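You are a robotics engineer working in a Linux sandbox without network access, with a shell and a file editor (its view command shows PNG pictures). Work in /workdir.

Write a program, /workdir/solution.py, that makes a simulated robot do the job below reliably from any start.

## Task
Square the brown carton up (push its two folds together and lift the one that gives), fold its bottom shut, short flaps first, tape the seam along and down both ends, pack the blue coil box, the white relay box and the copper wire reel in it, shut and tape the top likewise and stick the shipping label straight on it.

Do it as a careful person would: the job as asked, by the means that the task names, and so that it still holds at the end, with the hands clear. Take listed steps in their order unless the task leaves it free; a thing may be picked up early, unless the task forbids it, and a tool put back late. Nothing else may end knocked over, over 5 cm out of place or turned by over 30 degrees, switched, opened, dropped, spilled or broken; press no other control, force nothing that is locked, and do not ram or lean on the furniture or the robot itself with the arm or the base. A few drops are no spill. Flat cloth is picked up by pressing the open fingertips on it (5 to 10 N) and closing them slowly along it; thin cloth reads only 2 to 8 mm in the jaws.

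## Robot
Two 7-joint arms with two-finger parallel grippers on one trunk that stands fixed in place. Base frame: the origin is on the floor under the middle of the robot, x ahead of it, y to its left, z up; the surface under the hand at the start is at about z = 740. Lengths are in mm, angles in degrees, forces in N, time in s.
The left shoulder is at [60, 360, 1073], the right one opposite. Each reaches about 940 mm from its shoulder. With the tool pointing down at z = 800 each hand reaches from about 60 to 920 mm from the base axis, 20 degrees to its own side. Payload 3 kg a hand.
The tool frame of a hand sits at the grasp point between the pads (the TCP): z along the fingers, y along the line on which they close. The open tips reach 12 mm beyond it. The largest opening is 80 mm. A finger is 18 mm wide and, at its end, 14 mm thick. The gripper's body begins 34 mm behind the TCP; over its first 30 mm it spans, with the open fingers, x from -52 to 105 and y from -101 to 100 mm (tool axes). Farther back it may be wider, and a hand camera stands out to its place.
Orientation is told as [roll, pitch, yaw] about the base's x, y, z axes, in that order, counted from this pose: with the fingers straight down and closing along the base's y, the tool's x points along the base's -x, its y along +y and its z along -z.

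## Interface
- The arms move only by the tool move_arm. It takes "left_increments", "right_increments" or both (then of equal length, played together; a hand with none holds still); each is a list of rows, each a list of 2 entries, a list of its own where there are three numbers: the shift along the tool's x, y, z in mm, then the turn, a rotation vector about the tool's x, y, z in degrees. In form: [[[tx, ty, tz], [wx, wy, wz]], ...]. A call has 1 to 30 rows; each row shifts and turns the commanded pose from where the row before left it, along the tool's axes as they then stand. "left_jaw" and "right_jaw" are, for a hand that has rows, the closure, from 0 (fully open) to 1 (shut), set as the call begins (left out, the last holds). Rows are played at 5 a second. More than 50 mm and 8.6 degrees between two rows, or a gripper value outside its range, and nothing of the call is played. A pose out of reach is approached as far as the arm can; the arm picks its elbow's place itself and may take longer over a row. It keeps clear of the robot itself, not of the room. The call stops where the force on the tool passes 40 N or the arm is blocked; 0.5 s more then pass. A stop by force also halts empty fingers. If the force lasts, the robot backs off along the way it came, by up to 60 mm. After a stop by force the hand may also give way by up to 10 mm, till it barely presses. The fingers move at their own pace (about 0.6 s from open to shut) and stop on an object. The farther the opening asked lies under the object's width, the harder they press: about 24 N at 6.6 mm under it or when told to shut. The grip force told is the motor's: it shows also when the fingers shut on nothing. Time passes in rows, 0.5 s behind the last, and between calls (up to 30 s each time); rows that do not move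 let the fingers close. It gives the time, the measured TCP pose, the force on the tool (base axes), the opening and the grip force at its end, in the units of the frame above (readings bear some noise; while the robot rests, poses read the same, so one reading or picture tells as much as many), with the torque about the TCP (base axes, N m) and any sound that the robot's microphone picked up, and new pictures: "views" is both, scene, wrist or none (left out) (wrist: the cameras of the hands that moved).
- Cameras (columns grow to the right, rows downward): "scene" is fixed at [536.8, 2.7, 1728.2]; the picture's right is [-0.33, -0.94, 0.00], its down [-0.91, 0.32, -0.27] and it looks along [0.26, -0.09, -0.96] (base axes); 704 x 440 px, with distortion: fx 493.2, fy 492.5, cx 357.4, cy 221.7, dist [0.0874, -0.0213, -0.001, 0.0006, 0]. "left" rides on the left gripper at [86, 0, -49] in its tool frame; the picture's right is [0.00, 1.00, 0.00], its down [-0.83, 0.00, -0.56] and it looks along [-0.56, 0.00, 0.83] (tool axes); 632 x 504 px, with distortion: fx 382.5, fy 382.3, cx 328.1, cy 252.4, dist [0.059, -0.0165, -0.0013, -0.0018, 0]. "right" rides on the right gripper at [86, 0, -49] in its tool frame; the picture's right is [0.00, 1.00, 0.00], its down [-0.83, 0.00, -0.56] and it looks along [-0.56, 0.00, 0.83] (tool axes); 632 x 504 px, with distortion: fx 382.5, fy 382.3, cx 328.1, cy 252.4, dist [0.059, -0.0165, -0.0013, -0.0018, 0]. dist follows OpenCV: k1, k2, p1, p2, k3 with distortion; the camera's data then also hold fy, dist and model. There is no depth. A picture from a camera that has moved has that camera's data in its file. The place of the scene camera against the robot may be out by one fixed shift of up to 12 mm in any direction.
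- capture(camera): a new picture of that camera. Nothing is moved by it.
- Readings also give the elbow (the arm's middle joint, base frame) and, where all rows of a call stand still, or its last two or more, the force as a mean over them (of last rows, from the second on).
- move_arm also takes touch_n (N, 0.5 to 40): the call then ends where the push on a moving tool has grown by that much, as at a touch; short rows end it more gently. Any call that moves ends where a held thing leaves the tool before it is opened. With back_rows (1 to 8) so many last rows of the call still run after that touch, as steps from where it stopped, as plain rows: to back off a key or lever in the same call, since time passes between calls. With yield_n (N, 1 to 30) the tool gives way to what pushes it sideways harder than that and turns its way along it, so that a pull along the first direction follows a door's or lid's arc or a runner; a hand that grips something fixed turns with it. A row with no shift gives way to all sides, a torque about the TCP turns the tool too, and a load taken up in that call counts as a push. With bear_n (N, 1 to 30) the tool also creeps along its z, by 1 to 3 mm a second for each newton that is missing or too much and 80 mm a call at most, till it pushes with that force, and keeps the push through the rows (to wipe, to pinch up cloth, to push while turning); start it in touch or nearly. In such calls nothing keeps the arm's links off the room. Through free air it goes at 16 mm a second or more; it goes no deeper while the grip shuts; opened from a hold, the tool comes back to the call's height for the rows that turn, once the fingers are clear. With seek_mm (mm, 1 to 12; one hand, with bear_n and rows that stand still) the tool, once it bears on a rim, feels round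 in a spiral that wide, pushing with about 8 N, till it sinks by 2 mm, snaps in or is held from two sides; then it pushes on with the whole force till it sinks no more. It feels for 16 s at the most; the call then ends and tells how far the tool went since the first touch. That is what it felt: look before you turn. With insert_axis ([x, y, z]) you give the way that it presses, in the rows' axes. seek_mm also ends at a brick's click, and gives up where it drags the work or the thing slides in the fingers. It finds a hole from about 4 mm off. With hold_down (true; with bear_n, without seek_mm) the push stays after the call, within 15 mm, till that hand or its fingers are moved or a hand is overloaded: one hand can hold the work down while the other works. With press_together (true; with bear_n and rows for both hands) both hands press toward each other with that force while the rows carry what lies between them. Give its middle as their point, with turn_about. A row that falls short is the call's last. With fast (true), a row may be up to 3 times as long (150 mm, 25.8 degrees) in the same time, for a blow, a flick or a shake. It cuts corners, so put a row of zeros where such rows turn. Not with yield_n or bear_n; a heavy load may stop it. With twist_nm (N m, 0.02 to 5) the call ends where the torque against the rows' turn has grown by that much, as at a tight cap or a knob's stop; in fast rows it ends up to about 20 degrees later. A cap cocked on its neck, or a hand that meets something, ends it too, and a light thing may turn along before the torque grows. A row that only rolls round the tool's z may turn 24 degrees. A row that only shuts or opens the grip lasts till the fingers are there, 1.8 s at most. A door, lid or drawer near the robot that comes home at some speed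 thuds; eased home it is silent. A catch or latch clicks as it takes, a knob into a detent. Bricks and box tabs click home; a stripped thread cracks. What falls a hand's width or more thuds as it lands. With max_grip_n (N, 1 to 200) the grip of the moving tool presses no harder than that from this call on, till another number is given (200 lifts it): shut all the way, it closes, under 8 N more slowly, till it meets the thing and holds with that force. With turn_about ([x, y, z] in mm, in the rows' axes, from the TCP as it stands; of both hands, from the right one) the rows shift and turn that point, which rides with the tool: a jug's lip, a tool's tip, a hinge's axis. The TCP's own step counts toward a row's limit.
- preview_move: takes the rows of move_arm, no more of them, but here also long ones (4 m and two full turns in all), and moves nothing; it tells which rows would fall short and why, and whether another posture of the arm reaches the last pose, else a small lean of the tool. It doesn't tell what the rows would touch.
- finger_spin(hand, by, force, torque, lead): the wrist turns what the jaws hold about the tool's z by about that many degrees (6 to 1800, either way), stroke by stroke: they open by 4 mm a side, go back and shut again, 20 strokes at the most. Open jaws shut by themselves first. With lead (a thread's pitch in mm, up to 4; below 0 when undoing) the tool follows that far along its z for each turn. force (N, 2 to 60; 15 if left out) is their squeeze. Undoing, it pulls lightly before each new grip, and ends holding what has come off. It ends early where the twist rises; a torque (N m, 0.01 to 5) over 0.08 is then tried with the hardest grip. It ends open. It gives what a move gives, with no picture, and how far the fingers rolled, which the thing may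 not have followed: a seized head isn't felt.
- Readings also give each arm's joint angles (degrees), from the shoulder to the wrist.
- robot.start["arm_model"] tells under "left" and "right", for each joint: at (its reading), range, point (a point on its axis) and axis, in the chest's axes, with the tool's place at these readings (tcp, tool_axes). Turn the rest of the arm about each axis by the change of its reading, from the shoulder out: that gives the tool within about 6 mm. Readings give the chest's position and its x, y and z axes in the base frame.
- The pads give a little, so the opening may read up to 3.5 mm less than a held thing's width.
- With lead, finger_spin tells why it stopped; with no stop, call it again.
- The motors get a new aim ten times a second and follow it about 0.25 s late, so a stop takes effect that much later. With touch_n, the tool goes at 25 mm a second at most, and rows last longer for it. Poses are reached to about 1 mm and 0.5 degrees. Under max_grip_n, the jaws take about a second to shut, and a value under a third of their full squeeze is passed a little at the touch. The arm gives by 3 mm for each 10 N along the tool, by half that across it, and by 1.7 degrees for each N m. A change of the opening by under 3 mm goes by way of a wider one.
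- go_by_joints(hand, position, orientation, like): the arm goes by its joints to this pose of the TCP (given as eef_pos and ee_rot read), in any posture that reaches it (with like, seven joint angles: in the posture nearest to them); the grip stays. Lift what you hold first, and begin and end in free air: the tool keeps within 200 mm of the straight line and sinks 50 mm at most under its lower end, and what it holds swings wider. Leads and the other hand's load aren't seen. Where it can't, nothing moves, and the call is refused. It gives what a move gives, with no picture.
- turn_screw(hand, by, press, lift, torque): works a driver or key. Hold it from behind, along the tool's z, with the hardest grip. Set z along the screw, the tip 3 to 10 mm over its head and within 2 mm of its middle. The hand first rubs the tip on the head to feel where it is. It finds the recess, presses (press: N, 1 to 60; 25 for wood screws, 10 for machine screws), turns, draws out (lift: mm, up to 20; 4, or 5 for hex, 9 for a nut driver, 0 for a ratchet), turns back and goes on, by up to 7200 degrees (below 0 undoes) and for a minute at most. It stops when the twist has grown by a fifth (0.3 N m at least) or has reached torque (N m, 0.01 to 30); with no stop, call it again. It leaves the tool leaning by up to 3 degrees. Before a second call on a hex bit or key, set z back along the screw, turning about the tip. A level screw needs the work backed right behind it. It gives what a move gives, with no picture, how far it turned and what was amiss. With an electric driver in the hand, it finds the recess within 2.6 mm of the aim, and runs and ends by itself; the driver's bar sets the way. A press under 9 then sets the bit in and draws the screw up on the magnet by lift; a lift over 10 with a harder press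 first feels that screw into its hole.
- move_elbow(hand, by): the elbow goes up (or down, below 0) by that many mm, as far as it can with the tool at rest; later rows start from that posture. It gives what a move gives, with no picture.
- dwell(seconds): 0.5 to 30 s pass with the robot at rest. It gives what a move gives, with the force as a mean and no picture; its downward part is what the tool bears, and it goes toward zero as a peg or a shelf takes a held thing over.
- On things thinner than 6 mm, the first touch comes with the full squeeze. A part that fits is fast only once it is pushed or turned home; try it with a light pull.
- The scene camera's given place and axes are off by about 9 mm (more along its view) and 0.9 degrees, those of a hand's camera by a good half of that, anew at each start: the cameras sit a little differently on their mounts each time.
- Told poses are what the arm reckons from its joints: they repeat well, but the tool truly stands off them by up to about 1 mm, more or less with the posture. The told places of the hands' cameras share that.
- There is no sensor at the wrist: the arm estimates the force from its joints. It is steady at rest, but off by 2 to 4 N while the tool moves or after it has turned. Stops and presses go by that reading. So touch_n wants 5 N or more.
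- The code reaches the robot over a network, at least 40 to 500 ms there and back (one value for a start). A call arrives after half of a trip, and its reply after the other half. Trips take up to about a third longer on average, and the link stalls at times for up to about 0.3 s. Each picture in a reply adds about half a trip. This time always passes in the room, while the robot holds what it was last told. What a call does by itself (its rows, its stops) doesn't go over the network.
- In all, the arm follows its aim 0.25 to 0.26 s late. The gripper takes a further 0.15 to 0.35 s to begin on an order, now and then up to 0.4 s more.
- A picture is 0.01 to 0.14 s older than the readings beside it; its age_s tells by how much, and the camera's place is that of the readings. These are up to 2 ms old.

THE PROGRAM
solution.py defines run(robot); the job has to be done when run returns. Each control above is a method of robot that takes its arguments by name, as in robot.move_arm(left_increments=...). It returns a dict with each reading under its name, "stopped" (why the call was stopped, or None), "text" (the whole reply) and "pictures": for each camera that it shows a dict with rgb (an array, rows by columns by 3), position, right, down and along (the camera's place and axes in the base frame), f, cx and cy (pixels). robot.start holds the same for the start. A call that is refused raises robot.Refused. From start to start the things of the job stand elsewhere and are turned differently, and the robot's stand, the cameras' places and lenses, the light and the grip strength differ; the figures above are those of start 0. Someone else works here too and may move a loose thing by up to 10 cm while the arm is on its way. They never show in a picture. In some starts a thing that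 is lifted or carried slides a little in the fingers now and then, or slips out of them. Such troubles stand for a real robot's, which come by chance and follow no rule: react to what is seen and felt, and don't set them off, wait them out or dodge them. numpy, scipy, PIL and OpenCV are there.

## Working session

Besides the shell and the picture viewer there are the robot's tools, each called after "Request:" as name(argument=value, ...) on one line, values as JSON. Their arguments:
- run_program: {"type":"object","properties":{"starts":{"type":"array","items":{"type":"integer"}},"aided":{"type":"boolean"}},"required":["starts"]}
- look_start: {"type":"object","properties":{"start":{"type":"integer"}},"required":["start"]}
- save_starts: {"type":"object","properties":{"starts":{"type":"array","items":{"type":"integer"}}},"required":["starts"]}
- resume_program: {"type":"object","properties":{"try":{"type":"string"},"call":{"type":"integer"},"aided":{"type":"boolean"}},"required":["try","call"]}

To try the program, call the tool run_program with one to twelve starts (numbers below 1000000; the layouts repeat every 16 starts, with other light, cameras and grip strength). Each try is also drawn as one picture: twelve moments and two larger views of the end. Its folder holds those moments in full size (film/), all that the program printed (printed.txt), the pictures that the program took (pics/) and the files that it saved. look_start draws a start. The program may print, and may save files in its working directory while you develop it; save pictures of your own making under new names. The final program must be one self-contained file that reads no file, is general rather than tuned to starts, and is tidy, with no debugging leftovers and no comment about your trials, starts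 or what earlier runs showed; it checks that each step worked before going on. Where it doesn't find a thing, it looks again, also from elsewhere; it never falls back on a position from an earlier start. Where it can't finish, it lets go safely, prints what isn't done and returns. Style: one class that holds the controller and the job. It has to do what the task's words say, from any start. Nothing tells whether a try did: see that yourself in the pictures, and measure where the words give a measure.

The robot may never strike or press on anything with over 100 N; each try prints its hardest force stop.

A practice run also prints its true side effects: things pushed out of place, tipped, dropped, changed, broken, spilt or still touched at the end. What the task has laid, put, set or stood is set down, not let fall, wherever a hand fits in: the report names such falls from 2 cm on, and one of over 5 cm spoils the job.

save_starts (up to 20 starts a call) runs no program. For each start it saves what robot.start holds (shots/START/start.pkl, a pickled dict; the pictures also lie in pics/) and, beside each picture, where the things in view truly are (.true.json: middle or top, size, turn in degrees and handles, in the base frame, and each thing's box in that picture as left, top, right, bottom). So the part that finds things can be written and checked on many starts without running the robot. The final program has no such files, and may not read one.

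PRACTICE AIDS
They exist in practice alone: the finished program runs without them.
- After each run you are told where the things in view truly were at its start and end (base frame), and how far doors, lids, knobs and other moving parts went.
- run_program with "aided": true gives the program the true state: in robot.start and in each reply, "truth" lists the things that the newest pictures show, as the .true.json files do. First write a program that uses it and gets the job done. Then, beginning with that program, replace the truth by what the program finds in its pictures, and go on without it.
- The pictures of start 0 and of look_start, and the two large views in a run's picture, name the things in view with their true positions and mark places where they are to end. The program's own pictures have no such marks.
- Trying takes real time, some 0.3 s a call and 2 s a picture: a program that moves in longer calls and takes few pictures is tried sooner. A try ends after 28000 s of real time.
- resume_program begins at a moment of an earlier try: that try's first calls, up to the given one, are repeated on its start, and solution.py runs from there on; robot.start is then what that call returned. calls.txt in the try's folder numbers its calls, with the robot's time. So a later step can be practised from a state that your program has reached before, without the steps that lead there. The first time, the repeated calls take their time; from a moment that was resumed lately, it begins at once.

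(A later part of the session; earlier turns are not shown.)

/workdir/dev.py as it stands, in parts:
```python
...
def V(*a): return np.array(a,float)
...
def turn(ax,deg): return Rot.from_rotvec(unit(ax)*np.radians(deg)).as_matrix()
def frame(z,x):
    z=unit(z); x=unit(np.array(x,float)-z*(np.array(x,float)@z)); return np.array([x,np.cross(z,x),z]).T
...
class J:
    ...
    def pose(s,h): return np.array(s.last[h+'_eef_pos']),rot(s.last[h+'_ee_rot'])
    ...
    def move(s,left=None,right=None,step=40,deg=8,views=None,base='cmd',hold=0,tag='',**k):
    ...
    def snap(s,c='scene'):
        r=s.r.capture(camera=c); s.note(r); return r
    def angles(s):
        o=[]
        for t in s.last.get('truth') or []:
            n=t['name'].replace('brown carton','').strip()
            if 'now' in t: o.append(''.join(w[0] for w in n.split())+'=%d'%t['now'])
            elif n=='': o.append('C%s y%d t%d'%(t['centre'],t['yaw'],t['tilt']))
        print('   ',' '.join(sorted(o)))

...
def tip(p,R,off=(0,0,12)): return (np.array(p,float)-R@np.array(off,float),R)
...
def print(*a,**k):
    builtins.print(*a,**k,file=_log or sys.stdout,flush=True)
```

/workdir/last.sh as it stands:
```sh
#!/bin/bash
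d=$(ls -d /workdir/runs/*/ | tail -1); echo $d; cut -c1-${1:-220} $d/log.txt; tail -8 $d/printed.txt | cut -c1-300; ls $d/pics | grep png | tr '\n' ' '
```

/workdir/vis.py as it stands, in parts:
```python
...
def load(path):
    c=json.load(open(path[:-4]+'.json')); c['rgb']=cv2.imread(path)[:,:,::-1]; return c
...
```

Request:
resume_program(try="012_start9", call=14, aided=true)

```text
start 9: the program ran to its end; ended at 101 s after 13 calls; force stops 0; side effects: none; picture: runs/014_start9/film.png
truly, at the start (base frame, mm): brown carton middle [694.0, -136.0, 742.0], turned -81.0 degrees; blue coil box middle [724.0, 60.0, 758.0], turned -120.0 degrees; brown carton inside top [650.0, -143.0, 818.0], turned -81.0 degrees; white relay box middle [668.0, 259.0, 757.0], turned 141.0 degrees; copper wire reel middle [762.0, 212.0, 760.0], turned -32.0 degrees; shipping label middle [864.0, 142.0, 815.0], turned -114.0 degrees; brown carton left bottom flap middle [604.0, -115.0, 748.0], turned to 0.0 degrees (shut 90.0, open 0.0); brown carton front bottom flap middle [606.0, -150.0, 742.0], turned to 0.0 degrees (shut 90.0, open 0.0); brown carton back bottom flap middle [629.0, -298.0, 751.0], turned to 0.0 degrees (shut 90.0, open 0.0); brown carton left wall middle [688.0, -101.0, 748.0], turned to 2.0 degrees (shut 90.0, open 0.0); masking tape middle [790.0, 355.0, 752.0], turned -90.0 degrees; brown carton back wall middle [717.0, -284.0, 751.0], turned to 178.0 degrees (shut 90.0, open 0.0); label feeder middle [894.0, 129.0, 777.0], turned -114.0 degrees; brown carton left top flap middle [772.0, -88.0, 748.0], turned to 0.0 degrees (shut 90.0, open 0.0); brown carton front top flap middle [781.0, -122.0, 742.0], turned to 0.0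 degrees (shut 90.0, open 0.0); brown carton back top flap middle [805.0, -270.0, 751.0], turned to 0.0 degrees (shut 90.0, open 0.0)
truly, at the end (base frame, mm): brown carton middle [693.0, -140.0, 742.0], turned -81.0 degrees; brown carton inside top [649.0, -147.0, 818.0], turned -81.0 degrees; white relay box middle [668.0, 259.0, 757.0], turned 141.0 degrees; copper wire reel middle [762.0, 212.0, 760.0], turned -32.0 degrees; shipping label middle [864.0, 142.0, 815.0], turned -114.0 degrees; brown carton left wall middle [683.0, -76.0, 803.0], turned to 51.1 degrees (shut 90.0, open 0.0); brown carton left top flap middle [767.0, -63.0, 803.0], turned to 0.0 degrees (shut 90.0, open 0.0); brown carton left bottom flap middle [599.0, -90.0, 803.0], turned to 0.0 degrees (shut 90.0, open 0.0); brown carton back wall middle [708.0, -233.0, 862.0], turned to 128.9 degrees (shut 90.0, open 0.0); brown carton right wall middle [718.0, -297.0, 801.0], turned to 51.1 degrees (shut 90.0, open 0.0); brown carton back top flap middle [796.0, -219.0, 862.0], turned to 0.0 degrees (shut 90.0, open 0.0); brown carton back bottom flap middle [620.0, -247.0, 862.0], turned to 0.0 degrees (shut 90.0, open 0.0); brown carton right top flap middle [802.0, -283.0, 801.0], turned to -0.0 degrees (shut 90.0, open 0.0); brown carton right bottom flap middle [635.0, -310.0, 801.0], turned to -0.0 degrees (shut 90.0, open 0.0); brown carton front top flap middle [781.0, -126.0, 742.0], turned to 0.0 degrees (shut 90.0, open 0.0); brown carton front bottom flap middle [605.0, -154.0, 742.0], turned to 0.0 degrees (shut 90.0, open 0.0)
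truly, parts that move: brown carton left bottom flap turns from 90 (shut) to 0 (open) degrees: 0 at the start, 0 to 0 on the way, 0 at the end; brown carton front bottom flap turns from 90 (shut) to 0 (open) degrees: 0 at the start, 0 to 0.1 on the way, 0 at the end; brown carton back bottom flap turns from 90 (shut) to 0 (open) degrees: 0 at the start, 0 to 0 on the way, 0 at the end; brown carton left wall turns from 90 (shut) to 0 (open) degrees: 2 at the start, 2 to 100.9 on the way, 51.1 at the end; brown carton back wall turns from 90 (shut) to 0 (open) degrees: 178 at the start, 79.2 to 178 on the way, 128.9 at the end; brown carton left top flap turns from 90 (shut) to 0 (open) degrees: 0 at the start, 0 to 0 on the way, 0 at the end; brown carton front top flap turns from 90 (shut) to 0 (open) degrees: 0 at the start, 0 to 0 on the way, 0 at the end; brown carton back top flap turns from 90 (shut) to 0 (open) degrees: 0 at the start, 0 to 0 on the way, 0 at the end
```

```bash
cd /workdir; ./last.sh 130
```

```text
/workdir/runs/014_start9/
    C[699.0, -172.0, 747.0] y-81 t1 bbf=0 btf=0 bw=80 fbf=0 ftf=0 lbf=0 ltf=0 lw=99 rbf=0 rtf=0
    C[698.0, -172.0, 743.0] y-81 t1 bbf=0 btf=0 bw=79 fbf=0 ftf=0 lbf=0 ltf=0 lw=100 rtf=0
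[-1.9  1.  -5.3] [-1.6 -3.5 -1.2]
    C[698.0, -172.0, 743.0] y-81 t1 bbf=0 btf=0 bw=79 fbf=0 ftf=0 lbf=0 ltf=0 lw=100 rtf=0
[-1.9  0.8 -5.4] [-1.5 -3.4 -0.8]
    C[698.0, -172.0, 743.0] y-81 t1 bbf=0 btf=0 bw=79 fbf=0 ftf=0 lbf=0 ltf=0 lw=100 rtf=0
[-1.3  0.8 -5.3] [-0.9 -3.4 -0.9]
    C[698.0, -172.0, 743.0] y-81 t1 bbf=0 btf=0 bw=79 fbf=0 ftf=0 lbf=0 ltf=0 lw=100 rtf=0
[-1.5  0.9 -4.8] [-1.1 -3.2 -0.9]
80.8  r at [ 718.3 -287.3  894.8] err [-0.2  1.  -0.8] 0.2 F [-2.5 -3.5  0.2] w 55.9  
    C[696.0, -154.0, 742.0] y-81 t0 bbf=0 btf=0 bw=94 fbf=0 ftf=0 lbf=0 ltf=0 lw=85 rtf=0
83.1  r at [ 721.5 -306.9  891.8] err [-0.2  1.1 -0.8] 0.2 F [-3.3 -0.8 -0.2] w 55.9  
    C[693.0, -140.0, 742.0] y-81 t0 bbf=0 btf=0 bw=108 fbf=0 ftf=0 lbf=0 ltf=0 lw=72 rtf=0
84.8  r at [ 724.1 -326.4  888.5] err [-0.7  1.4 -1.1] 0.2 F [-2.6  0.  -0.4] w 55.9  
    C[693.0, -140.0, 742.0] y-81 t0 bbf=0 btf=0 bw=117 fbf=0 ftf=0 lbf=0 ltf=0 lw=62 rtf=0
86.4  r at [ 727.  -346.4  885.7] err [-0.9  1.1 -0.9] 0.2 F [-3.6  0.1 -1.6] w 55.9  
    C[693.0, -140.0, 742.0] y-81 t0 bbf=0 btf=0 bw=128 fbf=0 ftf=0 lbf=0 ltf=0 lw=51 rtf=0
88.0  r at [ 730.8 -366.   882.3] err [-0.2  1.3 -1.3] 0.2 F [-3.3 -1.5 -1.7] w 55.9  
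    C[693.0, -140.0, 742.0] y-81 t0 bbf=0 btf=0 bw=128 fbf=0 ftf=0 lbf=0 ltf=0 lw=51 rtf=0
89.2  l at [668.5  23.  856.4] err [-0.2 -0.2  0.7] 0.3 F [ 0.  -2.  -1.5] w 55.9  
89.2  r at [ 730.9 -366.1  977.3] err [-0.1  1.2 -1.3] 0.2 F [-1.8 -0.7 -1.6] w 55.9  
    C[693.0, -140.0, 742.0] y-81 t0 bbf=0 btf=0 bw=128 fbf=0 ftf=0 lbf=0 ltf=0 lw=51 rtf=0
    C[693.0, -140.0, 742.0] y-81 t0 bbf=0 btf=0 bw=128 fbf=0 ftf=0 lbf=0 ltf=0 lw=51 rtf=0
    C[693.0, -140.0, 742.0] y-81 t0 bbf=0 btf=0 bw=128 fbf=0 ftf=0 lbf=0 ltf=0 lw=51 rtf=0
022_scene.png 
```

```bash
cd /workdir; cat > solution.py <<'E'
import sys; sys.path.insert(0,'/workdir')
from dev import *
from dev import print
def run(robot):
    j=J(robot); j.snap(); j.angles()
    c=j.truth['brown carton']; a=np.radians(c['yaw']+90); O=V(*c['centre'][:2],740)
    u=V(np.cos(a),np.sin(a),0); w=np.cross(Z,u)
    p,R=j.pose('right'); pl,Rl=j.pose('left')
    B=O-w*110+Z*3.5; KR=(9,0,12)
    def arc(t,r): t=np.radians(t); return B+r*(-np.cos(t)*w+np.sin(t)*Z)+3.5*(-np.sin(t)*w-np.cos(t)*Z)
    print(p+R@V(*KR),arc(99,142))
    j.move(right=tip(arc(101,136),R,KR),left=(pl+w*15+Z*5,Rl),step=3,hold=1); j.angles()
    j.move(right=tip(arc(108,131),R,KR),left=(pl+w*45+Z*25,Rl),step=6,hold=1); j.angles()
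    j.move(left=(pl+w*130+Z*200,Rl)); j.angles()
    for t,r in((118,128),(130,126),(145,125),(160,125),(170,125)):
        j.move(right=[tip(arc(t-5,r),R,KR),tip(arc(t,r),R,KR)],step=8,hold=2); j.angles()
    j.snap()
    for t in(160,140,120,100,80,70):
        j.move(right=[tip(arc(t+5,125),R,KR),tip(arc(t,125),R,KR)],step=15,hold=1); j.angles()
    j.snap()
E
```

```text
(no output)
```

Request:
resume_program(try="012_start9", call=14, aided=true)

```text
start 9: the program ran to its end; ended at 62 s after 17 calls; force stops 0; side effects: none; picture: runs/015_start9/film.png
truly, at the start (base frame, mm): brown carton middle [694.0, -136.0, 742.0], turned -81.0 degrees; blue coil box middle [724.0, 60.0, 758.0], turned -120.0 degrees; brown carton inside top [650.0, -143.0, 818.0], turned -81.0 degrees; white relay box middle [668.0, 259.0, 757.0], turned 141.0 degrees; copper wire reel middle [762.0, 212.0, 760.0], turned -32.0 degrees; shipping label middle [864.0, 142.0, 815.0], turned -114.0 degrees; brown carton left bottom flap middle [604.0, -115.0, 748.0], turned to 0.0 degrees (shut 90.0, open 0.0); brown carton front bottom flap middle [606.0, -150.0, 742.0], turned to 0.0 degrees (shut 90.0, open 0.0); brown carton back bottom flap middle [629.0, -298.0, 751.0], turned to 0.0 degrees (shut 90.0, open 0.0); brown carton left wall middle [688.0, -101.0, 748.0], turned to 2.0 degrees (shut 90.0, open 0.0); masking tape middle [790.0, 355.0, 752.0], turned -90.0 degrees; brown carton back wall middle [717.0, -284.0, 751.0], turned to 178.0 degrees (shut 90.0, open 0.0); label feeder middle [894.0, 129.0, 777.0], turned -114.0 degrees; brown carton left top flap middle [772.0, -88.0, 748.0], turned to 0.0 degrees (shut 90.0, open 0.0);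 brown carton front top flap middle [781.0, -122.0, 742.0], turned to 0.0 degrees (shut 90.0, open 0.0); brown carton back top flap middle [805.0, -270.0, 751.0], turned to 0.0 degrees (shut 90.0, open 0.0)
truly, at the end (base frame, mm): brown carton middle [659.0, 86.0, 742.0], turned -81.0 degrees; brown carton inside top [614.0, 79.0, 818.0], turned -81.0 degrees; shipping label middle [864.0, 142.0, 815.0], turned -114.0 degrees; brown carton left wall middle [652.0, 129.0, 779.0], turned to 26.8 degrees (shut 90.0, open 0.0); brown carton left bottom flap middle [568.0, 116.0, 779.0], turned to 0.0 degrees (shut 90.0, open 0.0); brown carton left top flap middle [736.0, 142.0, 778.0], turned to 1.5 degrees (shut 90.0, open 0.0); red tape gun middle [758.0, -507.0, 769.0], turned -8.0 degrees; brown carton back wall middle [679.0, -46.0, 813.0], turned to 153.2 degrees (shut 90.0, open 0.0); brown carton back top flap middle [767.0, -33.0, 813.0], turned to 0.0 degrees (shut 90.0, open 0.0); brown carton back bottom flap middle [592.0, -60.0, 813.0], turned to 0.0 degrees (shut 90.0, open 0.0); brown carton front top flap middle [746.0, 100.0, 742.0], turned to -0.0 degrees (shut 90.0, open 0.0); brown carton front bottom flap middle [571.0, 72.0, 742.0], turned to 0.2 degrees (shut 90.0, open 0.0); label feeder middle [894.0, 129.0, 777.0], turned -114.0 degrees; masking tape middle [790.0, 355.0, 752.0], turned -90.0 degrees; leaflet middle [1096.0, -276.0, 873.0], turned -82.0 degrees
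truly, parts that move: brown carton left bottom flap turns from 90 (shut) to 0 (open) degrees: 0 at the start, 0 to 0 on the way, 0 at the end; brown carton front bottom flap turns from 90 (shut) to 0 (open) degrees: 0 at the start, 0 to 0.2 on the way, 0.2 at the end; brown carton back bottom flap turns from 90 (shut) to 0 (open) degrees: 0 at the start, 0 to 0 on the way, 0 at the end; brown carton left wall turns from 90 (shut) to 0 (open) degrees: 2 at the start, 2 to 99.3 on the way, 26.8 at the end; brown carton back wall turns from 90 (shut) to 0 (open) degrees: 178 at the start, 80.7 to 178 on the way, 153.2 at the end; brown carton left top flap turns from 90 (shut) to 0 (open) degrees: 0 at the start, 0 to 2 on the way, 1.5 at the end; brown carton front top flap turns from 90 (shut) to 0 (open) degrees: 0 at the start, 0 to 0.1 on the way, -0 at the end; brown carton back top flap turns from 90 (shut) to 0 (open) degrees: 0 at the start, 0 to 0 on the way, 0 at the end
```

```bash
cd /workdir; ./last.sh 130
```

```text
/workdir/runs/015_start9/
    C[699.0, -172.0, 747.0] y-81 t1 bbf=0 btf=0 bw=80 fbf=0 ftf=0 lbf=0 ltf=0 lw=99 rbf=0 rtf=0
[ 714.  -259.6  886.6] [ 713.3 -262.1  884.3]
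38.6  l at [672.7  -1.4 761.6] err [0.  0.1 0.9] 0.1 F [-1.5 -0.1 -1.6] w 55.9  
38.6  r at [ 714.  -266.5  889.6] err [-0.   0.8 -0.1] 0.2 F [-2.8 -2.5  0.2] w 55.9  
    C[695.0, -144.0, 744.0] y-81 t1 bbf=0 btf=0 bw=89 fbf=0 ftf=0 lbf=0 ltf=0 lw=90 rtf=0
40.9  l at [668.   28.  782.4] err [ 0.  -0.1  1.7] 0.3 F [ 0.2 -0.7 -2. ] w 55.9  
40.9  r at [ 712.1 -251.8  887.7] err [0.3 1.1 6.5] 0.5 F [-4.  -3.9 12.5] w 56.2  
    C[692.0, -130.0, 742.0] y-81 t0 bbf=0 btf=0 bw=90 fbf=0 ftf=0 lbf=0 ltf=0 lw=90 rtf=0
42.5  l at [654.1 111.3 956.8] err [-0.6 -0.8  1.1] 0.4 F [-2.4 -3.5 -1.2] w 55.9  
    C[692.0, -130.0, 742.0] y-81 t0 bbf=0 btf=0 bw=89 fbf=0 ftf=0 lbf=0 ltf=0 lw=90 rtf=0
44.3  r at [ 708.1 -232.2  869.5] err [-0.5  1.1 -0.6] 0.2 F [-2.5 -2.  -0.6] w 55.9  
    C[676.0, -36.0, 742.0] y-81 t0 bbf=0 btf=0 bw=120 fbf=0 ftf=0 lbf=0 ltf=0 lw=59 rtf=0
46.2  r at [ 705.4 -210.7  854. ] err [ 0.1  1.5 -0.3] 0.2 F [-2.7 -1.2 -1.7] w 55.9  
    C[671.0, 3.0, 742.0] y-81 t0 bbf=0 btf=0 bw=129 fbf=0 ftf=0 lbf=0 ltf=0 lw=50 rtf=0
48.2  r at [ 701.7 -188.7  829.6] err [-0.2  1.7 -0.4] 0.3 F [-2.  -2.1  0.2] w 55.9  
    C[665.0, 38.0, 742.0] y-81 t0 bbf=0 btf=0 bw=135 fbf=0 ftf=0 lbf=0 ltf=0 lw=44 rtf=0
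50.3  r at [ 699.1 -173.8  802.1] err [-0.3  0.9  0.6] 0.2 F [-2.7 -2.8  2. ] w 55.9  
    C[662.0, 67.0, 742.0] y-81 t0 bbf=0 btf=0 bw=143 fbf=0 ftf=0 lbf=0 ltf=2 lw=36 rtf=0
52.1  r at [ 698.  -167.6  780.2] err [-0.4  1.  -0.4] 0.2 F [-2.1 -1.1  0.7] w 55.9  
    C[658.0, 86.0, 742.0] y-81 t0 bbf=0 btf=0 bw=153 fbf=0 ftf=0 lbf=0 ltf=1 lw=26 rtf=0
54.3  r at [ 698.7 -173.2  800.8] err [-0.7  1.5 -0.7] 0.2 F [-2.7 -0.4 -2.4] w 55.9  
    C[659.0, 86.0, 742.0] y-81 t0 bbf=0 btf=0 bw=153 fbf=0 ftf=0 lbf=0 ltf=1 lw=26
55.9  r at [ 702.6 -196.   837.1] err [-0.3  1.2 -1.4] 0.2 F [-2.8 -0.3 -1.2] w 55.9  
    C[659.0, 86.0, 742.0] y-81 t0 bbf=0 btf=0 bw=153 fbf=0 ftf=0 lbf=0 ltf=1 lw=26
57.5  r at [ 707.9 -229.9  864.4] err [-0.4  0.9 -1.1] 0.2 F [-3.6 -1.2 -0.4] w 55.9  
    C[659.0, 86.0, 742.0] y-81 t0 bbf=0 btf=0 bw=153 fbf=0 ftf=0 lbf=0 ltf=1 lw=26
59.2  r at [ 714.3 -270.1  878.2] err [-0.4  1.4 -1. ] 0.2 F [-1.8 -0.8 -1.2] w 55.9  
    C[659.0, 86.0, 742.0] y-81 t0 bbf=0 btf=0 bw=153 fbf=0 ftf=0 lbf=0 ltf=1 lw=26
60.8  r at [ 720.9 -313.2  877.4] err [-0.6  1.2 -0.6] 0.2 F [-1.9 -1.3 -1.3] w 55.9  
    C[659.0, 86.0, 742.0] y-81 t0 bbf=0 btf=0 bw=153 fbf=0 ftf=0 lbf=0 ltf=1 lw=26
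62.0  r at [ 724.6 -334.7  870.5] err [-0.2  0.3 -1.2] 0.2 F [-1.9 -1.1  0.3] w 55.9  
    C[659.0, 86.0, 742.0] y-81 t0 bbf=0 btf=0 bw=153 fbf=0 ftf=0 lbf=0 ltf=1 lw=26
022_scene.png 033_scene.png 041_scene.png 
```

```bash
cd /workdir
cat > layouts.py <<'E'
import json,glob,numpy as np,cv2
T={}
for s in range(16):
    d={}
    for f in glob.glob(f'shots/{s}/pics/*.true.json'):
        for t in json.load(open(f))['things']: d[t['name']]=t
    T[s]=d
if __name__=='__main__':
    S=0.32; W,H=int(1300*S),int(620*S)
    M=np.full((H*4,W*4,3),255,np.uint8)
    for s,d in T.items():
        im=M[s//4*H:s//4*H+H,s%4*W:s%4*W+W]
        def px(p): return (int((520-p[1])*S),int((1120-p[0])*S))
        def rect(c,sz,yaw,col,off=(0,0)):
            a=np.radians(yaw); e=np.array([np.cos(a),np.sin(a)]); f=np.array([-e[1],e[0]])
            P=[np.array(c[:2])+e*(off[0]+i*sz[0]/2)+f*(off[1]+k*sz[1]/2) for i,k in((1,1),(1,-1),(-1,-1),(-1,1))]
            cv2.polylines(im,[np.array([px(p) for p in P])],True,col,1)
        for y in range(-700,500,100): cv2.line(im,px((500,y)),px((1120,y)),(200,200,200) if y else (120,120,120))
        for x in range(600,1120,100): cv2.line(im,px((x,520)),px((x,-780)),(220,220,220))
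        for n,t in d.items():
            if n=='brown carton': rect(t['centre'],(370,254),t['yaw'],(0,90,160),(75,0))
            elif 'carton' in n or 'size' not in t: continue
            else: rect(t['centre'],t['size'],t['yaw'],(255,0,0) if 'blue' in n else (0,0,255) if 'gun' in n else (0,150,0) if n in('white relay box','copper wire reel') else (0,0,0))
        cv2.putText(im,str(s),(3,15),0,.5,(0,0,0),1); cv2.rectangle(im,(0,0),(W-1,H-1),(0,0,0))
    cv2.imwrite('pics/a.png',M)
    print(sorted({n for d in T.values() for n in d}))
E
python3 layouts.py
```

```text
['blue coil box', 'brown carton', 'brown carton back bottom flap', 'brown carton back top flap', 'brown carton back wall', 'brown carton front bottom flap', 'brown carton front top flap', 'brown carton inside', 'brown carton left bottom flap', 'brown carton left top flap', 'brown carton left wall', 'brown carton right bottom flap', 'copper wire reel', 'label feeder', 'masking tape', 'red tape gun', 'shipping label', 'white relay box']
```

View /workdir/pics/a.png

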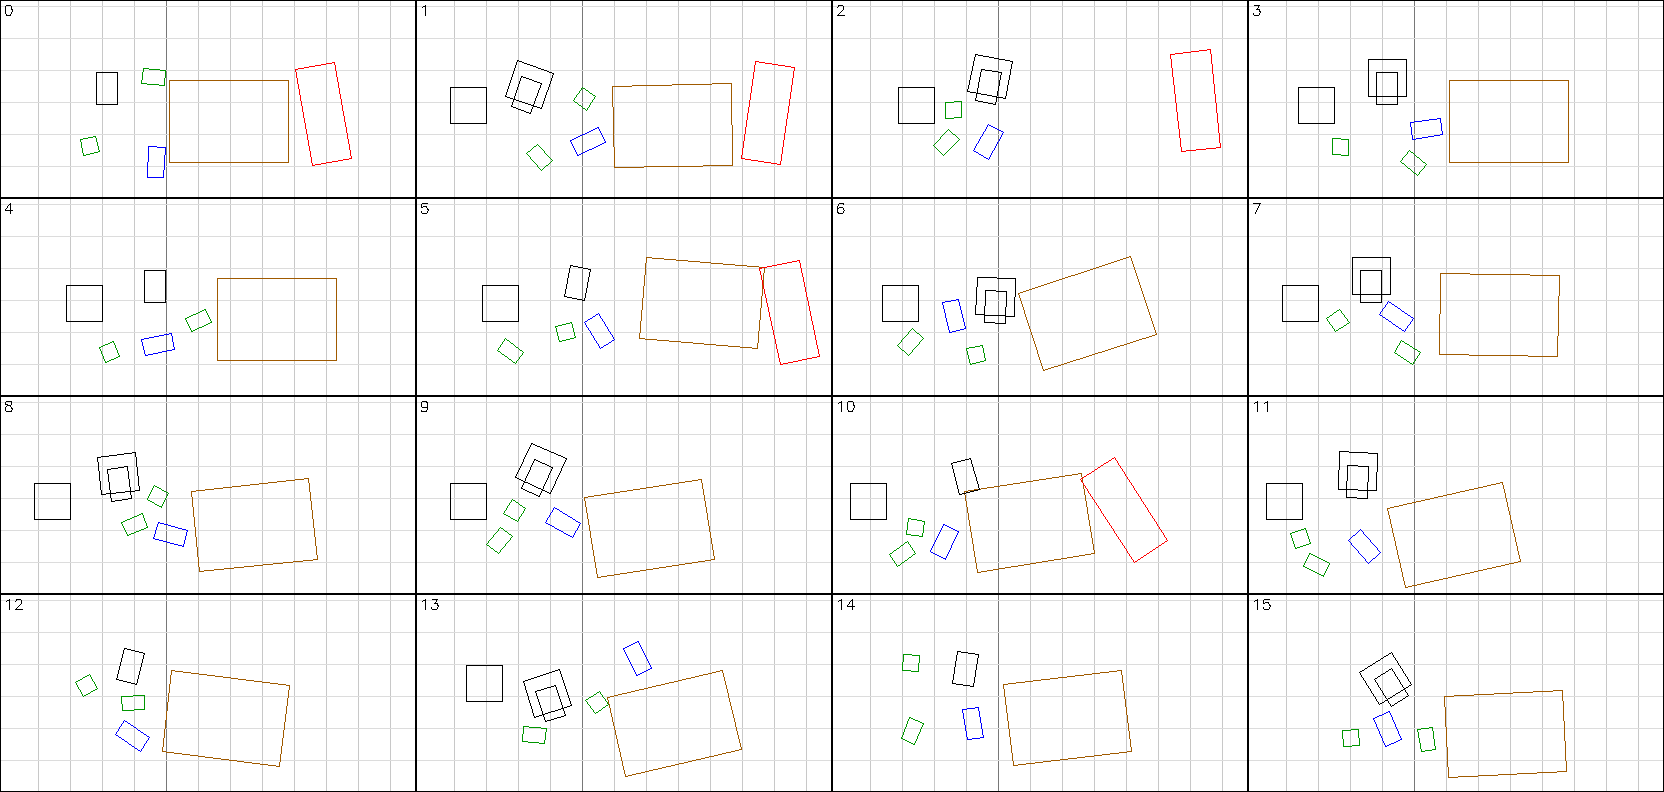

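```bash
cd /workdir; cat > solution.py <<'E'
import sys; sys.path.insert(0,'/workdir')
from dev import *
from dev import print
def run(robot):
    j=J(robot); j.snap(); j.angles()
    c=j.truth['brown carton']; a=np.radians(c['yaw']+90); O=V(*c['centre'][:2],740)
    u=V(np.cos(a),np.sin(a),0); w=np.cross(Z,u)
    def RL(t): return frame(turn(u,-t)@-Z,w)
    def RR(t): return frame(turn(u,t)@-Z,w)
    K=(-9,0,12); KR=(9,0,12)
    Cw=-255
    def Lp(t,pre):
        t=np.radians(t); A=Cw+150*np.cos(t)+220+3.5*np.sin(t)
        return tip(O+w*(A+max(3.5*np.sin(t),22-47/np.tan(t))-pre)+Z*1.5,RL(0),K)
    def Rp(t,pre): t=np.radians(t); return tip(O+w*(Cw-3.5*np.sin(t)+pre)+Z*(3.5+150*np.sin(t)-8),RR(0),KR)
    for ts in((25,30,35,40,45),(50,55,60,65),(70,75),(80,85),(88,)):
        j.move(left=[Lp(t,3) for t in ts],right=[Rp(t,3) for t in ts],step=12,hold=2); j.angles()
    p,R=j.cmd['right']; t0=p+R@V(*KR)
    j.move(right=tip(t0-Z*3,RR(8),KR),step=5,deg=3); j.angles()
    j.move(right=tip(t0-Z*50,RR(8),KR),step=5,touch_n=7); j.angles()
    p,R=j.cmd['right']; print('tip',p+R@V(*KR))
    j.move(right=(p-Z*5,R),hold=2,step=3); j.angles()
    j.snap()
E
```

```text
(no output)
```

Request:
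resume_program(try="012_start9", call=9, aided=true)

```text
start 9: the program ran to its end; ended at 38 s after 10 calls; force stops 0; side effects: sp carton right is still touched; sp carton left is still touched; picture: runs/016_start9/film.png
truly, at the start (base frame, mm): brown carton middle [694.0, -136.0, 742.0], turned -81.0 degrees; blue coil box middle [724.0, 60.0, 758.0], turned -120.0 degrees; brown carton inside top [650.0, -143.0, 818.0], turned -81.0 degrees; white relay box middle [668.0, 259.0, 757.0], turned 141.0 degrees; copper wire reel middle [762.0, 212.0, 760.0], turned -32.0 degrees; shipping label middle [864.0, 142.0, 815.0], turned -114.0 degrees; brown carton left bottom flap middle [604.0, -115.0, 748.0], turned to 0.0 degrees (shut 90.0, open 0.0); brown carton front bottom flap middle [606.0, -150.0, 742.0], turned to 0.0 degrees (shut 90.0, open 0.0); brown carton back bottom flap middle [629.0, -298.0, 751.0], turned to 0.0 degrees (shut 90.0, open 0.0); brown carton left wall middle [688.0, -101.0, 748.0], turned to 2.0 degrees (shut 90.0, open 0.0); masking tape middle [790.0, 355.0, 752.0], turned -90.0 degrees; brown carton back wall middle [717.0, -284.0, 751.0], turned to 178.0 degrees (shut 90.0, open 0.0); label feeder middle [894.0, 129.0, 777.0], turned -114.0 degrees; brown carton left top flap middle [772.0, -88.0, 748.0], turned to 0.0 degrees (shut 90.0, open 0.0); brown carton front top flap middle [781.0, -122.0, 742.0], turned to 0.0 degrees (shut 90.0, open 0.0); brown carton back top flap middle [805.0, -270.0, 751.0], turned to 0.0 degrees (shut 90.0, open 0.0)
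truly, at the end (base frame, mm): brown carton middle [723.0, -307.0, 742.0], turned -82.0 degrees; blue coil box middle [621.0, 150.0, 758.0], turned 0.0 degrees; white relay box middle [668.0, 259.0, 757.0], turned 141.0 degrees; copper wire reel middle [762.0, 212.0, 760.0], turned -32.0 degrees; shipping label middle [864.0, 142.0, 815.0], turned -114.0 degrees; brown carton right wall middle [737.0, -404.0, 818.0], turned to 100.7 degrees (shut 90.0, open 0.0); brown carton left wall middle [706.0, -183.0, 818.0], turned to 100.7 degrees (shut 90.0, open 0.0); brown carton right bottom flap middle [653.0, -416.0, 818.0], turned to -0.0 degrees (shut 90.0, open 0.0); brown carton right top flap middle [821.0, -393.0, 817.0], turned to -0.0 degrees (shut 90.0, open 0.0); brown carton left top flap middle [790.0, -171.0, 818.0], turned to 0.0 degrees (shut 90.0, open 0.0); brown carton left bottom flap middle [621.0, -195.0, 818.0], turned to 0.0 degrees (shut 90.0, open 0.0); brown carton back wall middle [720.0, -280.0, 894.0], turned to 79.3 degrees (shut 90.0, open 0.0); brown carton back bottom flap middle [632.0, -293.0, 894.0], turned to 0.0 degrees (shut 90.0, open 0.0); brown carton back top flap middle [808.0, -268.0, 893.0], turned to 0.0 degrees (shut 90.0, open 0.0); red tape gun middle [758.0, -507.0, 769.0], turned -8.0 degrees; brown carton front top flap middle [811.0, -295.0, 742.0], turned to 0.3 degrees (shut 90.0, open 0.0)
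truly, parts that move: brown carton left bottom flap turns from 90 (shut) to 0 (open) degrees: 0 at the start, 0 to 0 on the way, 0 at the end; brown carton front bottom flap turns from 90 (shut) to 0 (open) degrees: 0 at the start, 0 to 0.2 on the way, 0.2 at the end; brown carton back bottom flap turns from 90 (shut) to 0 (open) degrees: 0 at the start, 0 to 0 on the way, 0 at the end; brown carton left wall turns from 90 (shut) to 0 (open) degrees: 2 at the start, 2 to 102.3 on the way, 100.7 at the end; brown carton back wall turns from 90 (shut) to 0 (open) degrees: 178 at the start, 77.8 to 178 on the way, 79.3 at the end; brown carton left top flap turns from 90 (shut) to 0 (open) degrees: 0 at the start, 0 to 0 on the way, 0 at the end; brown carton front top flap turns from 90 (shut) to 0 (open) degrees: 0 at the start, 0 to 0.3 on the way, 0.3 at the end; brown carton back top flap turns from 90 (shut) to 0 (open) degrees: 0 at the start, 0 to 0 on the way, 0 at the end
```

```bash
cd /workdir; ./last.sh 170
```

```text
/workdir/runs/016_start9/
    C[694.0, -135.0, 742.0] y-81 t0 bbf=0 btf=0 bw=159 fbf=0 ftf=0 lbf=0 ltf=0 lw=20
27.3  l at [681.2 -52.1 753. ] err [ 0.   1.9 -0.5] 0.4 F [-4.4 13.6  2.1] w 55.9  
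27.3  r at [ 735.9 -394.8  857.1] err [0.7 0.4 3.5] 0.2 F [ -2.2 -10.2   4. ] w 55.9  
    C[699.0, -171.0, 742.0] y-81 t0 bbf=0 btf=0 bw=134 fbf=0 ftf=0 lbf=0 ltf=0 lw=45
29.1  l at [692.3 -91.9 759.9] err [4.7 2.9 6.4] 3.5 F [-5.1 25.7 13. ] w 55.9  
29.1  r at [ 736.  -401.6  886.8] err [ 0.7 -5.7  3.4] 0.9 F [  0.8 -19.4   3.4] w 55.9  
    C[710.0, -223.0, 742.0] y-82 t0 bbf=0 btf=0 bw=113 fbf=0 ftf=0 lbf=0 ltf=0 lw=67
30.6  l at [ 696.3 -112.4  761.7] err [5.8 0.3 8.2] 3.4 F [-5.5 20.2 14.4] w 55.9  
30.6  r at [ 737.1 -397.3  898.6] err [ 1.7 -1.2  6.2] 0.9 F [  0.2 -14.    9. ] w 56.2  
    C[718.0, -268.0, 742.0] y-82 t0 bbf=0 btf=0 bw=93 fbf=0 ftf=0 lbf=0 ltf=0 lw=86
32.6  l at [ 700.6 -133.1  752.7] err [ 7.5 -3.5 -0.8] 4.0 F [-7.6 20.3  2.8] w 56.2  
32.6  r at [ 735.8 -402.4  896.6] err [ 0.4 -6.2 -0.3] 1.1 F [  2.6 -20.2  -0.7] w 56.2  
    C[723.0, -310.0, 744.0] y-82 t0 bbf=0 btf=0 bw=78 fbf=0 ftf=0 lbf=0 ltf=0 lw=101
33.5  l at [ 701.3 -133.2  752.9] err [ 7.3  1.7 -0.6] 4.1 F [-7.4 21.   2.7] w 56.2  {'left hand out of reach, approached as far as the arm can': 'row 1 (row 1: the arm 
33.5  r at [ 736.  -402.5  897. ] err [ 0.6 -6.3 -0.4] 1.1 F [  0.8 -21.6  -1. ] w 56.2  {'left hand out of reach, approached as far as the arm can': 'row 1 (row 1: the a
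    C[723.0, -311.0, 744.0] y-82 t0 bbf=0 btf=0 bw=78 fbf=0 ftf=0 lbf=0 ltf=0 lw=101
34.7  r at [ 736.7 -404.   893.5] err [ 1.1 -6.2  0.5] 0.9 F [  0.7 -21.1  -1. ] w 56.2  
    C[723.0, -310.0, 743.0] y-82 t0 bbf=0 btf=0 bw=77 fbf=0 ftf=0 lbf=0 ltf=0 lw=102
35.9  r at [ 737.1 -405.5  893.6] err [ 1.5 -7.7 47.6] 1.3 F [ 0.9 -2.7  0. ] w 56.2 stopped in row 3 (right hand): the force on the tool changed by as much as was asked;
    C[723.0, -307.0, 743.0] y-82 t0 bbf=0 btf=0 bw=79 fbf=0 ftf=0 lbf=0 ltf=0 lw=100
tip [ 735.7 -395.1  882.8]
37.3  r at [ 737.  -406.1  888.2] err [-0.1 -0.6 -0.4] 0.2 F [ 0.5 -4.8  1. ] w 55.9  
    C[723.0, -307.0, 742.0] y-82 t0 bbf=0 btf=0 bw=79 fbf=0 ftf=0 lbf=0 ltf=0 lw=100
015_scene.png 026_scene.png 
```

```bash
cd /workdir
cat > solution.py <<'E'
import sys; sys.path.insert(0,'/workdir')
from dev import *
from dev import print
def run(robot):
    j=J(robot); j.snap(); j.angles()
    c=j.truth['brown carton']; a=np.radians(c['yaw']+90); O=V(*c['centre'][:2],740)
    u=V(np.cos(a),np.sin(a),0); w=np.cross(Z,u)
    def RL(t): return frame(turn(u,-t)@-Z,w)
    def RR(t): return frame(turn(u,t)@-Z,w)
    K=(-9,0,12); KR=(9,0,12)
    Cw=-255
    def Lp(t,pre):
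        h=np.interp(t,[25,75],[1.5,40]); tau=np.interp(t,[35,80],[0,36])
        t=np.radians(t); A=Cw+150*np.cos(t)+220
        return tip(O+w*(A+3.5/np.sin(t)-max(h-3.5,0)/np.tan(t)-pre)+Z*h,RL(tau),K)
    def Rp(t,pre): t=np.radians(t); return tip(O+w*(Cw-3.5*np.sin(t)+pre)+Z*(3.5+150*np.sin(t)-8),RR(0),KR)
    for ts in((25,30,35,40,45),(50,55,60,65),(70,75),(80,85),(88,)):
        j.move(left=[Lp(t,2) for t in ts],right=[Rp(t,2) for t in ts],step=12,hold=2); j.angles()
    p,R=j.cmd['right']; t0=p+R@V(*KR)
    j.move(right=tip(t0-Z*3,RR(8),KR),step=5,deg=3); j.angles()
    j.move(right=tip(t0-Z*50,RR(8),KR),step=5,touch_n=7); j.angles()
    p,R=j.cmd['right']; print('tip',p+R@V(*KR))
    j.move(right=(p-Z*5,R),hold=2,step=3); j.angles()
    j.snap()
E
```

```text
(no output)
```

Request:
resume_program(try="012_start9", call=9, aided=true)

```text
start 9: the program ran to its end; ended at 40 s after 10 calls; force stops 0; side effects: sp carton right is still touched; sp carton back is still touched; sp carton left is still touched; picture: runs/017_start9/film.png
truly, at the start (base frame, mm): brown carton middle [694.0, -136.0, 742.0], turned -81.0 degrees; blue coil box middle [724.0, 60.0, 758.0], turned -120.0 degrees; brown carton inside top [650.0, -143.0, 818.0], turned -81.0 degrees; white relay box middle [668.0, 259.0, 757.0], turned 141.0 degrees; copper wire reel middle [762.0, 212.0, 760.0], turned -32.0 degrees; shipping label middle [864.0, 142.0, 815.0], turned -114.0 degrees; brown carton left bottom flap middle [604.0, -115.0, 748.0], turned to 0.0 degrees (shut 90.0, open 0.0); brown carton front bottom flap middle [606.0, -150.0, 742.0], turned to 0.0 degrees (shut 90.0, open 0.0); brown carton back bottom flap middle [629.0,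 -298.0, 751.0], turned to 0.0 degrees (shut 90.0, open 0.0); brown carton left wall middle [688.0, -101.0, 748.0], turned to 2.0 degrees (shut 90.0, open 0.0); masking tape middle [790.0, 355.0, 752.0], turned -90.0 degrees; brown carton back wall middle [717.0, -284.0, 751.0], turned to 178.0 degrees (shut 90.0, open 0.0); label feeder middle [894.0, 129.0, 777.0], turned -114.0 degrees; brown carton left top flap middle [772.0, -88.0, 748.0], turned to 0.0 degrees (shut 90.0, open 0.0); brown carton front top flap middle [781.0, -122.0, 742.0], turned to 0.0 degrees (shut 90.0, open 0.0); brown carton back top flap middle [805.0, -270.0, 751.0], turned to 0.0 degrees (shut 90.0, open 0.0)
truly, at the end (base frame, mm): brown carton middle [715.0, -283.0, 760.0], turned -81.0 degrees; blue coil box middle [621.0, 150.0, 758.0], turned 0.0 degrees; white relay box middle [668.0, 259.0, 757.0], turned 141.0 degrees; copper wire reel middle [762.0, 212.0, 760.0], turned -32.0 degrees; shipping label middle [864.0, 142.0, 815.0], turned -114.0 degrees; brown carton right wall middle [732.0, -385.0, 818.0], turned to 105.0 degrees (shut 90.0, open 0.0); brown carton left wall middle [696.0, -168.0, 855.0], turned to 105.0 degrees (shut 90.0, open 0.0); brown carton right top flap middle [816.0, -371.0, 818.0], turned to -0.0 degrees (shut 90.0, open 0.0); brown carton right bottom flap middle [648.0, -399.0, 818.0], turned to -0.0 degrees (shut 90.0, open 0.0); brown carton left top flap middle [780.0, -154.0, 855.0], turned to 0.0 degrees (shut 90.0, open 0.0); brown carton left bottom flap middle [612.0, -181.0, 855.0], turned to 0.0 degrees (shut 90.0, open 0.0); red tape gun middle [758.0, -507.0, 769.0], turned -8.0 degrees; brown carton back wall middle [713.0, -270.0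, 913.0], turned to 75.0 degrees (shut 90.0, open 0.0); brown carton front top flap middle [803.0, -269.0, 760.0], turned to 0.1 degrees (shut 90.0, open 0.0); brown carton front bottom flap middle [627.0, -297.0, 760.0], turned to 0.1 degrees (shut 90.0, open 0.0); brown carton back top flap middle [801.0, -255.0, 913.0], turned to 0.0 degrees (shut 90.0, open 0.0)
truly, parts that move: brown carton left bottom flap turns from 90 (shut) to 0 (open) degrees: 0 at the start, 0 to 0 on the way, 0 at the end; brown carton front bottom flap turns from 90 (shut) to 0 (open) degrees: 0 at the start, 0 to 0.1 on the way, 0.1 at the end; brown carton back bottom flap turns from 90 (shut) to 0 (open) degrees: 0 at the start, 0 to 0 on the way, 0 at the end; brown carton left wall turns from 90 (shut) to 0 (open) degrees: 2 at the start, 2 to 106.2 on the way, 105 at the end; brown carton back wall turns from 90 (shut) to 0 (open) degrees: 178 at the start, 73.8 to 178 on the way, 75 at the end; brown carton left top flap turns from 90 (shut) to 0 (open) degrees: 0 at the start, 0 to 0 on the way, 0 at the end; brown carton front top flap turns from 90 (shut) to 0 (open) degrees: 0 at the start, 0 to 0.1 on the way, 0.1 at the end; brown carton back top flap turns from 90 (shut) to 0 (open) degrees: 0 at the start, 0 to 0 on the way, 0 at the end
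```

```bash
cd /workdir; ./last.sh 150
```

```text
/workdir/runs/017_start9/
    C[694.0, -135.0, 742.0] y-81 t0 bbf=0 btf=0 bw=159 fbf=0 ftf=0 lbf=0 ltf=0 lw=20
27.5  l at [682.1 -63.2 764.8] err [-0.8  1.5 -2.7] 0.3 F [-3.  11.1 -1. ] w 55.9  
27.5  r at [ 736.1 -395.9  858.5] err [0.7 0.3 4.9] 0.2 F [ -1.4 -12.5   6.9] w 55.9  
    C[700.0, -183.0, 748.0] y-81 t3 bbf=0 btf=0 bw=125 fbf=0 ftf=0 lbf=0 ltf=0 lw=54
29.3  l at [ 688.7 -107.6  779.2] err [-0.6 -2.2 -0.4] 0.4 F [-0.9  3.1 -2.1] w 55.9  
29.3  r at [ 735.7 -392.6  884.7] err [0.2 4.3 1.3] 0.3 F [-2.8 -4.4  1.4] w 55.9  
    C[707.0, -229.0, 757.0] y-81 t8 bbf=0 btf=0 bw=99 fbf=0 ftf=0 lbf=0 ltf=0 lw=80
31.5  l at [ 690.9 -129.2  785.2] err [-1.6 -3.7 -0.2] 0.1 F [-1.7 -1.4 -2. ] w 55.9  
31.5  r at [ 734.6 -391.7  889.9] err [-0.9  5.4 -2.5] 0.4 F [-3.7 -2.7 -1.4] w 55.9  
    C[710.0, -252.0, 762.0] y-81 t9 bbf=0 btf=0 bw=88 fbf=0 ftf=0 lbf=0 ltf=0 lw=91
32.9  l at [ 694.6 -148.2  785.2] err [-0.9 -4.   0.8] 0.5 F [-1.7  0.1 -0.9] w 55.9  
32.9  r at [ 734.9 -393.   894.4] err [-0.6  4.2 -2.5] 0.2 F [-1.2 -3.6 -2.2] w 55.9  
    C[714.0, -273.0, 763.0] y-81 t9 bbf=0 btf=0 bw=80 fbf=0 ftf=0 lbf=0 ltf=0 lw=99
34.2  l at [ 694.9 -154.3  784.2] err [-1.5 -4.3 -0.2] 0.5 F [-2.7 -0.8 -2.1] w 55.9  
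34.2  r at [ 734.9 -392.8  894.6] err [-0.6  4.4 -2.8] 0.2 F [-2.3 -3.5 -0.5] w 55.9  
    C[715.0, -285.0, 761.0] y-81 t10 bbf=0 btf=0 bw=75 fbf=0 ftf=0 lbf=0 ltf=0 lw=105
35.5  r at [ 735.1 -393.4  890.6] err [-0.7  5.4 -2.4] 0.5 F [-1.6 -4.7 -0.9] w 55.9  
    C[715.0, -287.0, 761.0] y-81 t10 bbf=0 btf=0 bw=73 fbf=0 ftf=0 lbf=0 ltf=0 lw=106
38.5  r at [ 735.5 -395.6  846.1] err [-0.3  3.2  0.1] 0.4 F [-0.2 -2.9  1.9] w 55.9 stopped in row 10 (right hand): the force on the tool changed by 
    C[715.0, -283.0, 761.0] y-81 t10 bbf=0 btf=0 bw=74 fbf=0 ftf=0 lbf=0 ltf=0 lw=105
tip [ 733.7 -385.1  835.5]
40.0  r at [ 736.  -395.9  844.9] err [ 0.5 -0.3  3.8] 0.4 F [-1.2 -3.5  6.7] w 55.9  
    C[715.0, -283.0, 760.0] y-81 t10 bbf=0 btf=0 bw=75 fbf=0 ftf=0 lbf=0 ltf=0 lw=105
015_scene.png 026_scene.png 
```

```bash
cd /workdir; cat > solution.py <<'E'
import sys; sys.path.insert(0,'/workdir')
from dev import *
from dev import print
def run(robot):
    j=J(robot); j.snap(); j.angles()
    c=j.truth['brown carton']; a=np.radians(c['yaw']+90)
    u=V(np.cos(a),np.sin(a),0); w=np.cross(Z,u)
    def RL(t): return frame(turn(u,-t)@-Z,w)
    p,R=j.pose('left'); pr,Rr=j.pose('right')
    j.move(left=(p-Z*10+w*25,R),step=6); j.angles()
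    j.move(left=(p+Z*160+w*70,R)); j.angles()
    c=j.truth['brown carton']; O=V(*c['centre'][:2],740); th=j.truth['brown carton left wall']['now']
    A=O+w*110+Z*3.5
    def top(t,d): t=np.radians(t); return A+150*(-np.cos(t)*w+np.sin(t)*Z)+Z*(3.5-d)-w*35
    K=(9,0,12)
    j.move(left=tip(top(th,-15),RL(15),K),left_jaw=0.3); j.angles()
    j.move(left=tip(top(th,6),RL(15),K),step=8,hold=2); j.angles()
    j.move(right=[(pr-w*8+Z*15,Rr),(pr-w*20+Z*100,Rr),(pr-w*150+Z*150,Rr)]); j.angles()
    j.snap()
    for t in (110,120,130,140,150,160,170):
        j.move(left=[tip(top(x,6),RL(np.interp(x,[90,150],[15,0])),K) for x in(t-5,t)],step=8,hold=1); j.angles()
    j.snap()
    for t in (160,140,120,105,95,85):
        j.move(left=[tip(top(x,0),RL(np.interp(x,[90,150],[15,0])),K) for x in(t+5,t)],step=15,hold=1); j.angles()
    j.move(left=tip(top(90,-60),RL(15),K)); j.angles()
    j.snap()
E
```

```text
(no output)
```

Request:
resume_program(try="017_start9", call=18, aided=true)

```text
start 9: the program ran to its end; ended at 72 s after 23 calls; force stops 0; side effects: none; picture: runs/018_start9/film.png
truly, at the start (base frame, mm): brown carton middle [694.0, -136.0, 742.0], turned -81.0 degrees; blue coil box middle [724.0, 60.0, 758.0], turned -120.0 degrees; brown carton inside top [650.0, -143.0, 818.0], turned -81.0 degrees; white relay box middle [668.0, 259.0, 757.0], turned 141.0 degrees; copper wire reel middle [762.0, 212.0, 760.0], turned -32.0 degrees; shipping label middle [864.0, 142.0, 815.0], turned -114.0 degrees; brown carton left bottom flap middle [604.0, -115.0, 748.0], turned to 0.0 degrees (shut 90.0, open 0.0); brown carton front bottom flap middle [606.0, -150.0, 742.0], turned to 0.0 degrees (shut 90.0, open 0.0); brown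 carton back bottom flap middle [629.0, -298.0, 751.0], turned to 0.0 degrees (shut 90.0, open 0.0); brown carton left wall middle [688.0, -101.0, 748.0], turned to 2.0 degrees (shut 90.0, open 0.0); masking tape middle [790.0, 355.0, 752.0], turned -90.0 degrees; brown carton back wall middle [717.0, -284.0, 751.0], turned to 178.0 degrees (shut 90.0, open 0.0); label feeder middle [894.0, 129.0, 777.0], turned -114.0 degrees; brown carton left top flap middle [772.0, -88.0, 748.0], turned to 0.0 degrees (shut 90.0, open 0.0); brown carton front top flap middle [781.0, -122.0, 742.0], turned to 0.0 degrees (shut 90.0, open 0.0); brown carton back top flap middle [805.0, -270.0, 751.0], turned to 0.0 degrees (shut 90.0, open 0.0)
truly, at the end (base frame, mm): brown carton middle [705.0, -218.0, 742.0], turned -81.0 degrees; blue coil box middle [621.0, 150.0, 758.0], turned 0.0 degrees; white relay box middle [668.0, 259.0, 757.0], turned 141.0 degrees; copper wire reel middle [762.0, 212.0, 760.0], turned -32.0 degrees; shipping label middle [864.0, 142.0, 815.0], turned -114.0 degrees; brown carton left wall middle [694.0, -151.0, 805.0], turned to 54.0 degrees (shut 90.0, open 0.0); brown carton back wall middle [719.0, -305.0, 867.0], turned to 126.0 degrees (shut 90.0, open 0.0); brown carton left top flap middle [778.0, -138.0, 805.0], turned to 0.0 degrees (shut 90.0, open 0.0); brown carton left bottom flap middle [610.0, -165.0, 805.0], turned to 0.0 degrees (shut 90.0, open 0.0); brown carton back top flap middle [807.0, -291.0, 867.0], turned to 0.0 degrees (shut 90.0, open 0.0); brown carton back bottom flap middle [632.0, -319.0, 867.0], turned to 0.0 degrees (shut 90.0, open 0.0); red tape gun middle [758.0, -507.0, 769.0], turned -8.0 degrees; brown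 carton front top flap middle [793.0, -204.0, 742.0], turned to 0.1 degrees (shut 90.0, open 0.0); brown carton front bottom flap middle [617.0, -232.0, 742.0], turned to 0.1 degrees (shut 90.0, open 0.0); marker pen middle [850.0, -750.0, 749.0], turned -10.0 degrees; parcel scale tare button middle [1005.0, -699.0, 759.0], slid to -0.0 (shut 0.0, open 2.0)
truly, parts that move: brown carton left bottom flap turns from 90 (shut) to 0 (open) degrees: 0 at the start, 0 to 0 on the way, 0 at the end; brown carton front bottom flap turns from 90 (shut) to 0 (open) degrees: 0 at the start, 0 to 0.1 on the way, 0.1 at the end; brown carton back bottom flap turns from 90 (shut) to 0 (open) degrees: 0 at the start, 0 to 0 on the way, 0 at the end; brown carton left wall turns from 90 (shut) to 0 (open) degrees: 2 at the start, 2 to 106.2 on the way, 54 at the end; brown carton back wall turns from 90 (shut) to 0 (open) degrees: 178 at the start, 73.8 to 178 on the way, 126 at the end; brown carton left top flap turns from 90 (shut) to 0 (open) degrees: 0 at the start, 0 to 0 on the way, 0 at the end; brown carton front top flap turns from 90 (shut) to 0 (open) degrees: 0 at the start, 0 to 0.1 on the way, 0.1 at the end; brown carton back top flap turns from 90 (shut) to 0 (open) degrees: 0 at the start, 0 to 0 on the way, 0 at the end
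```

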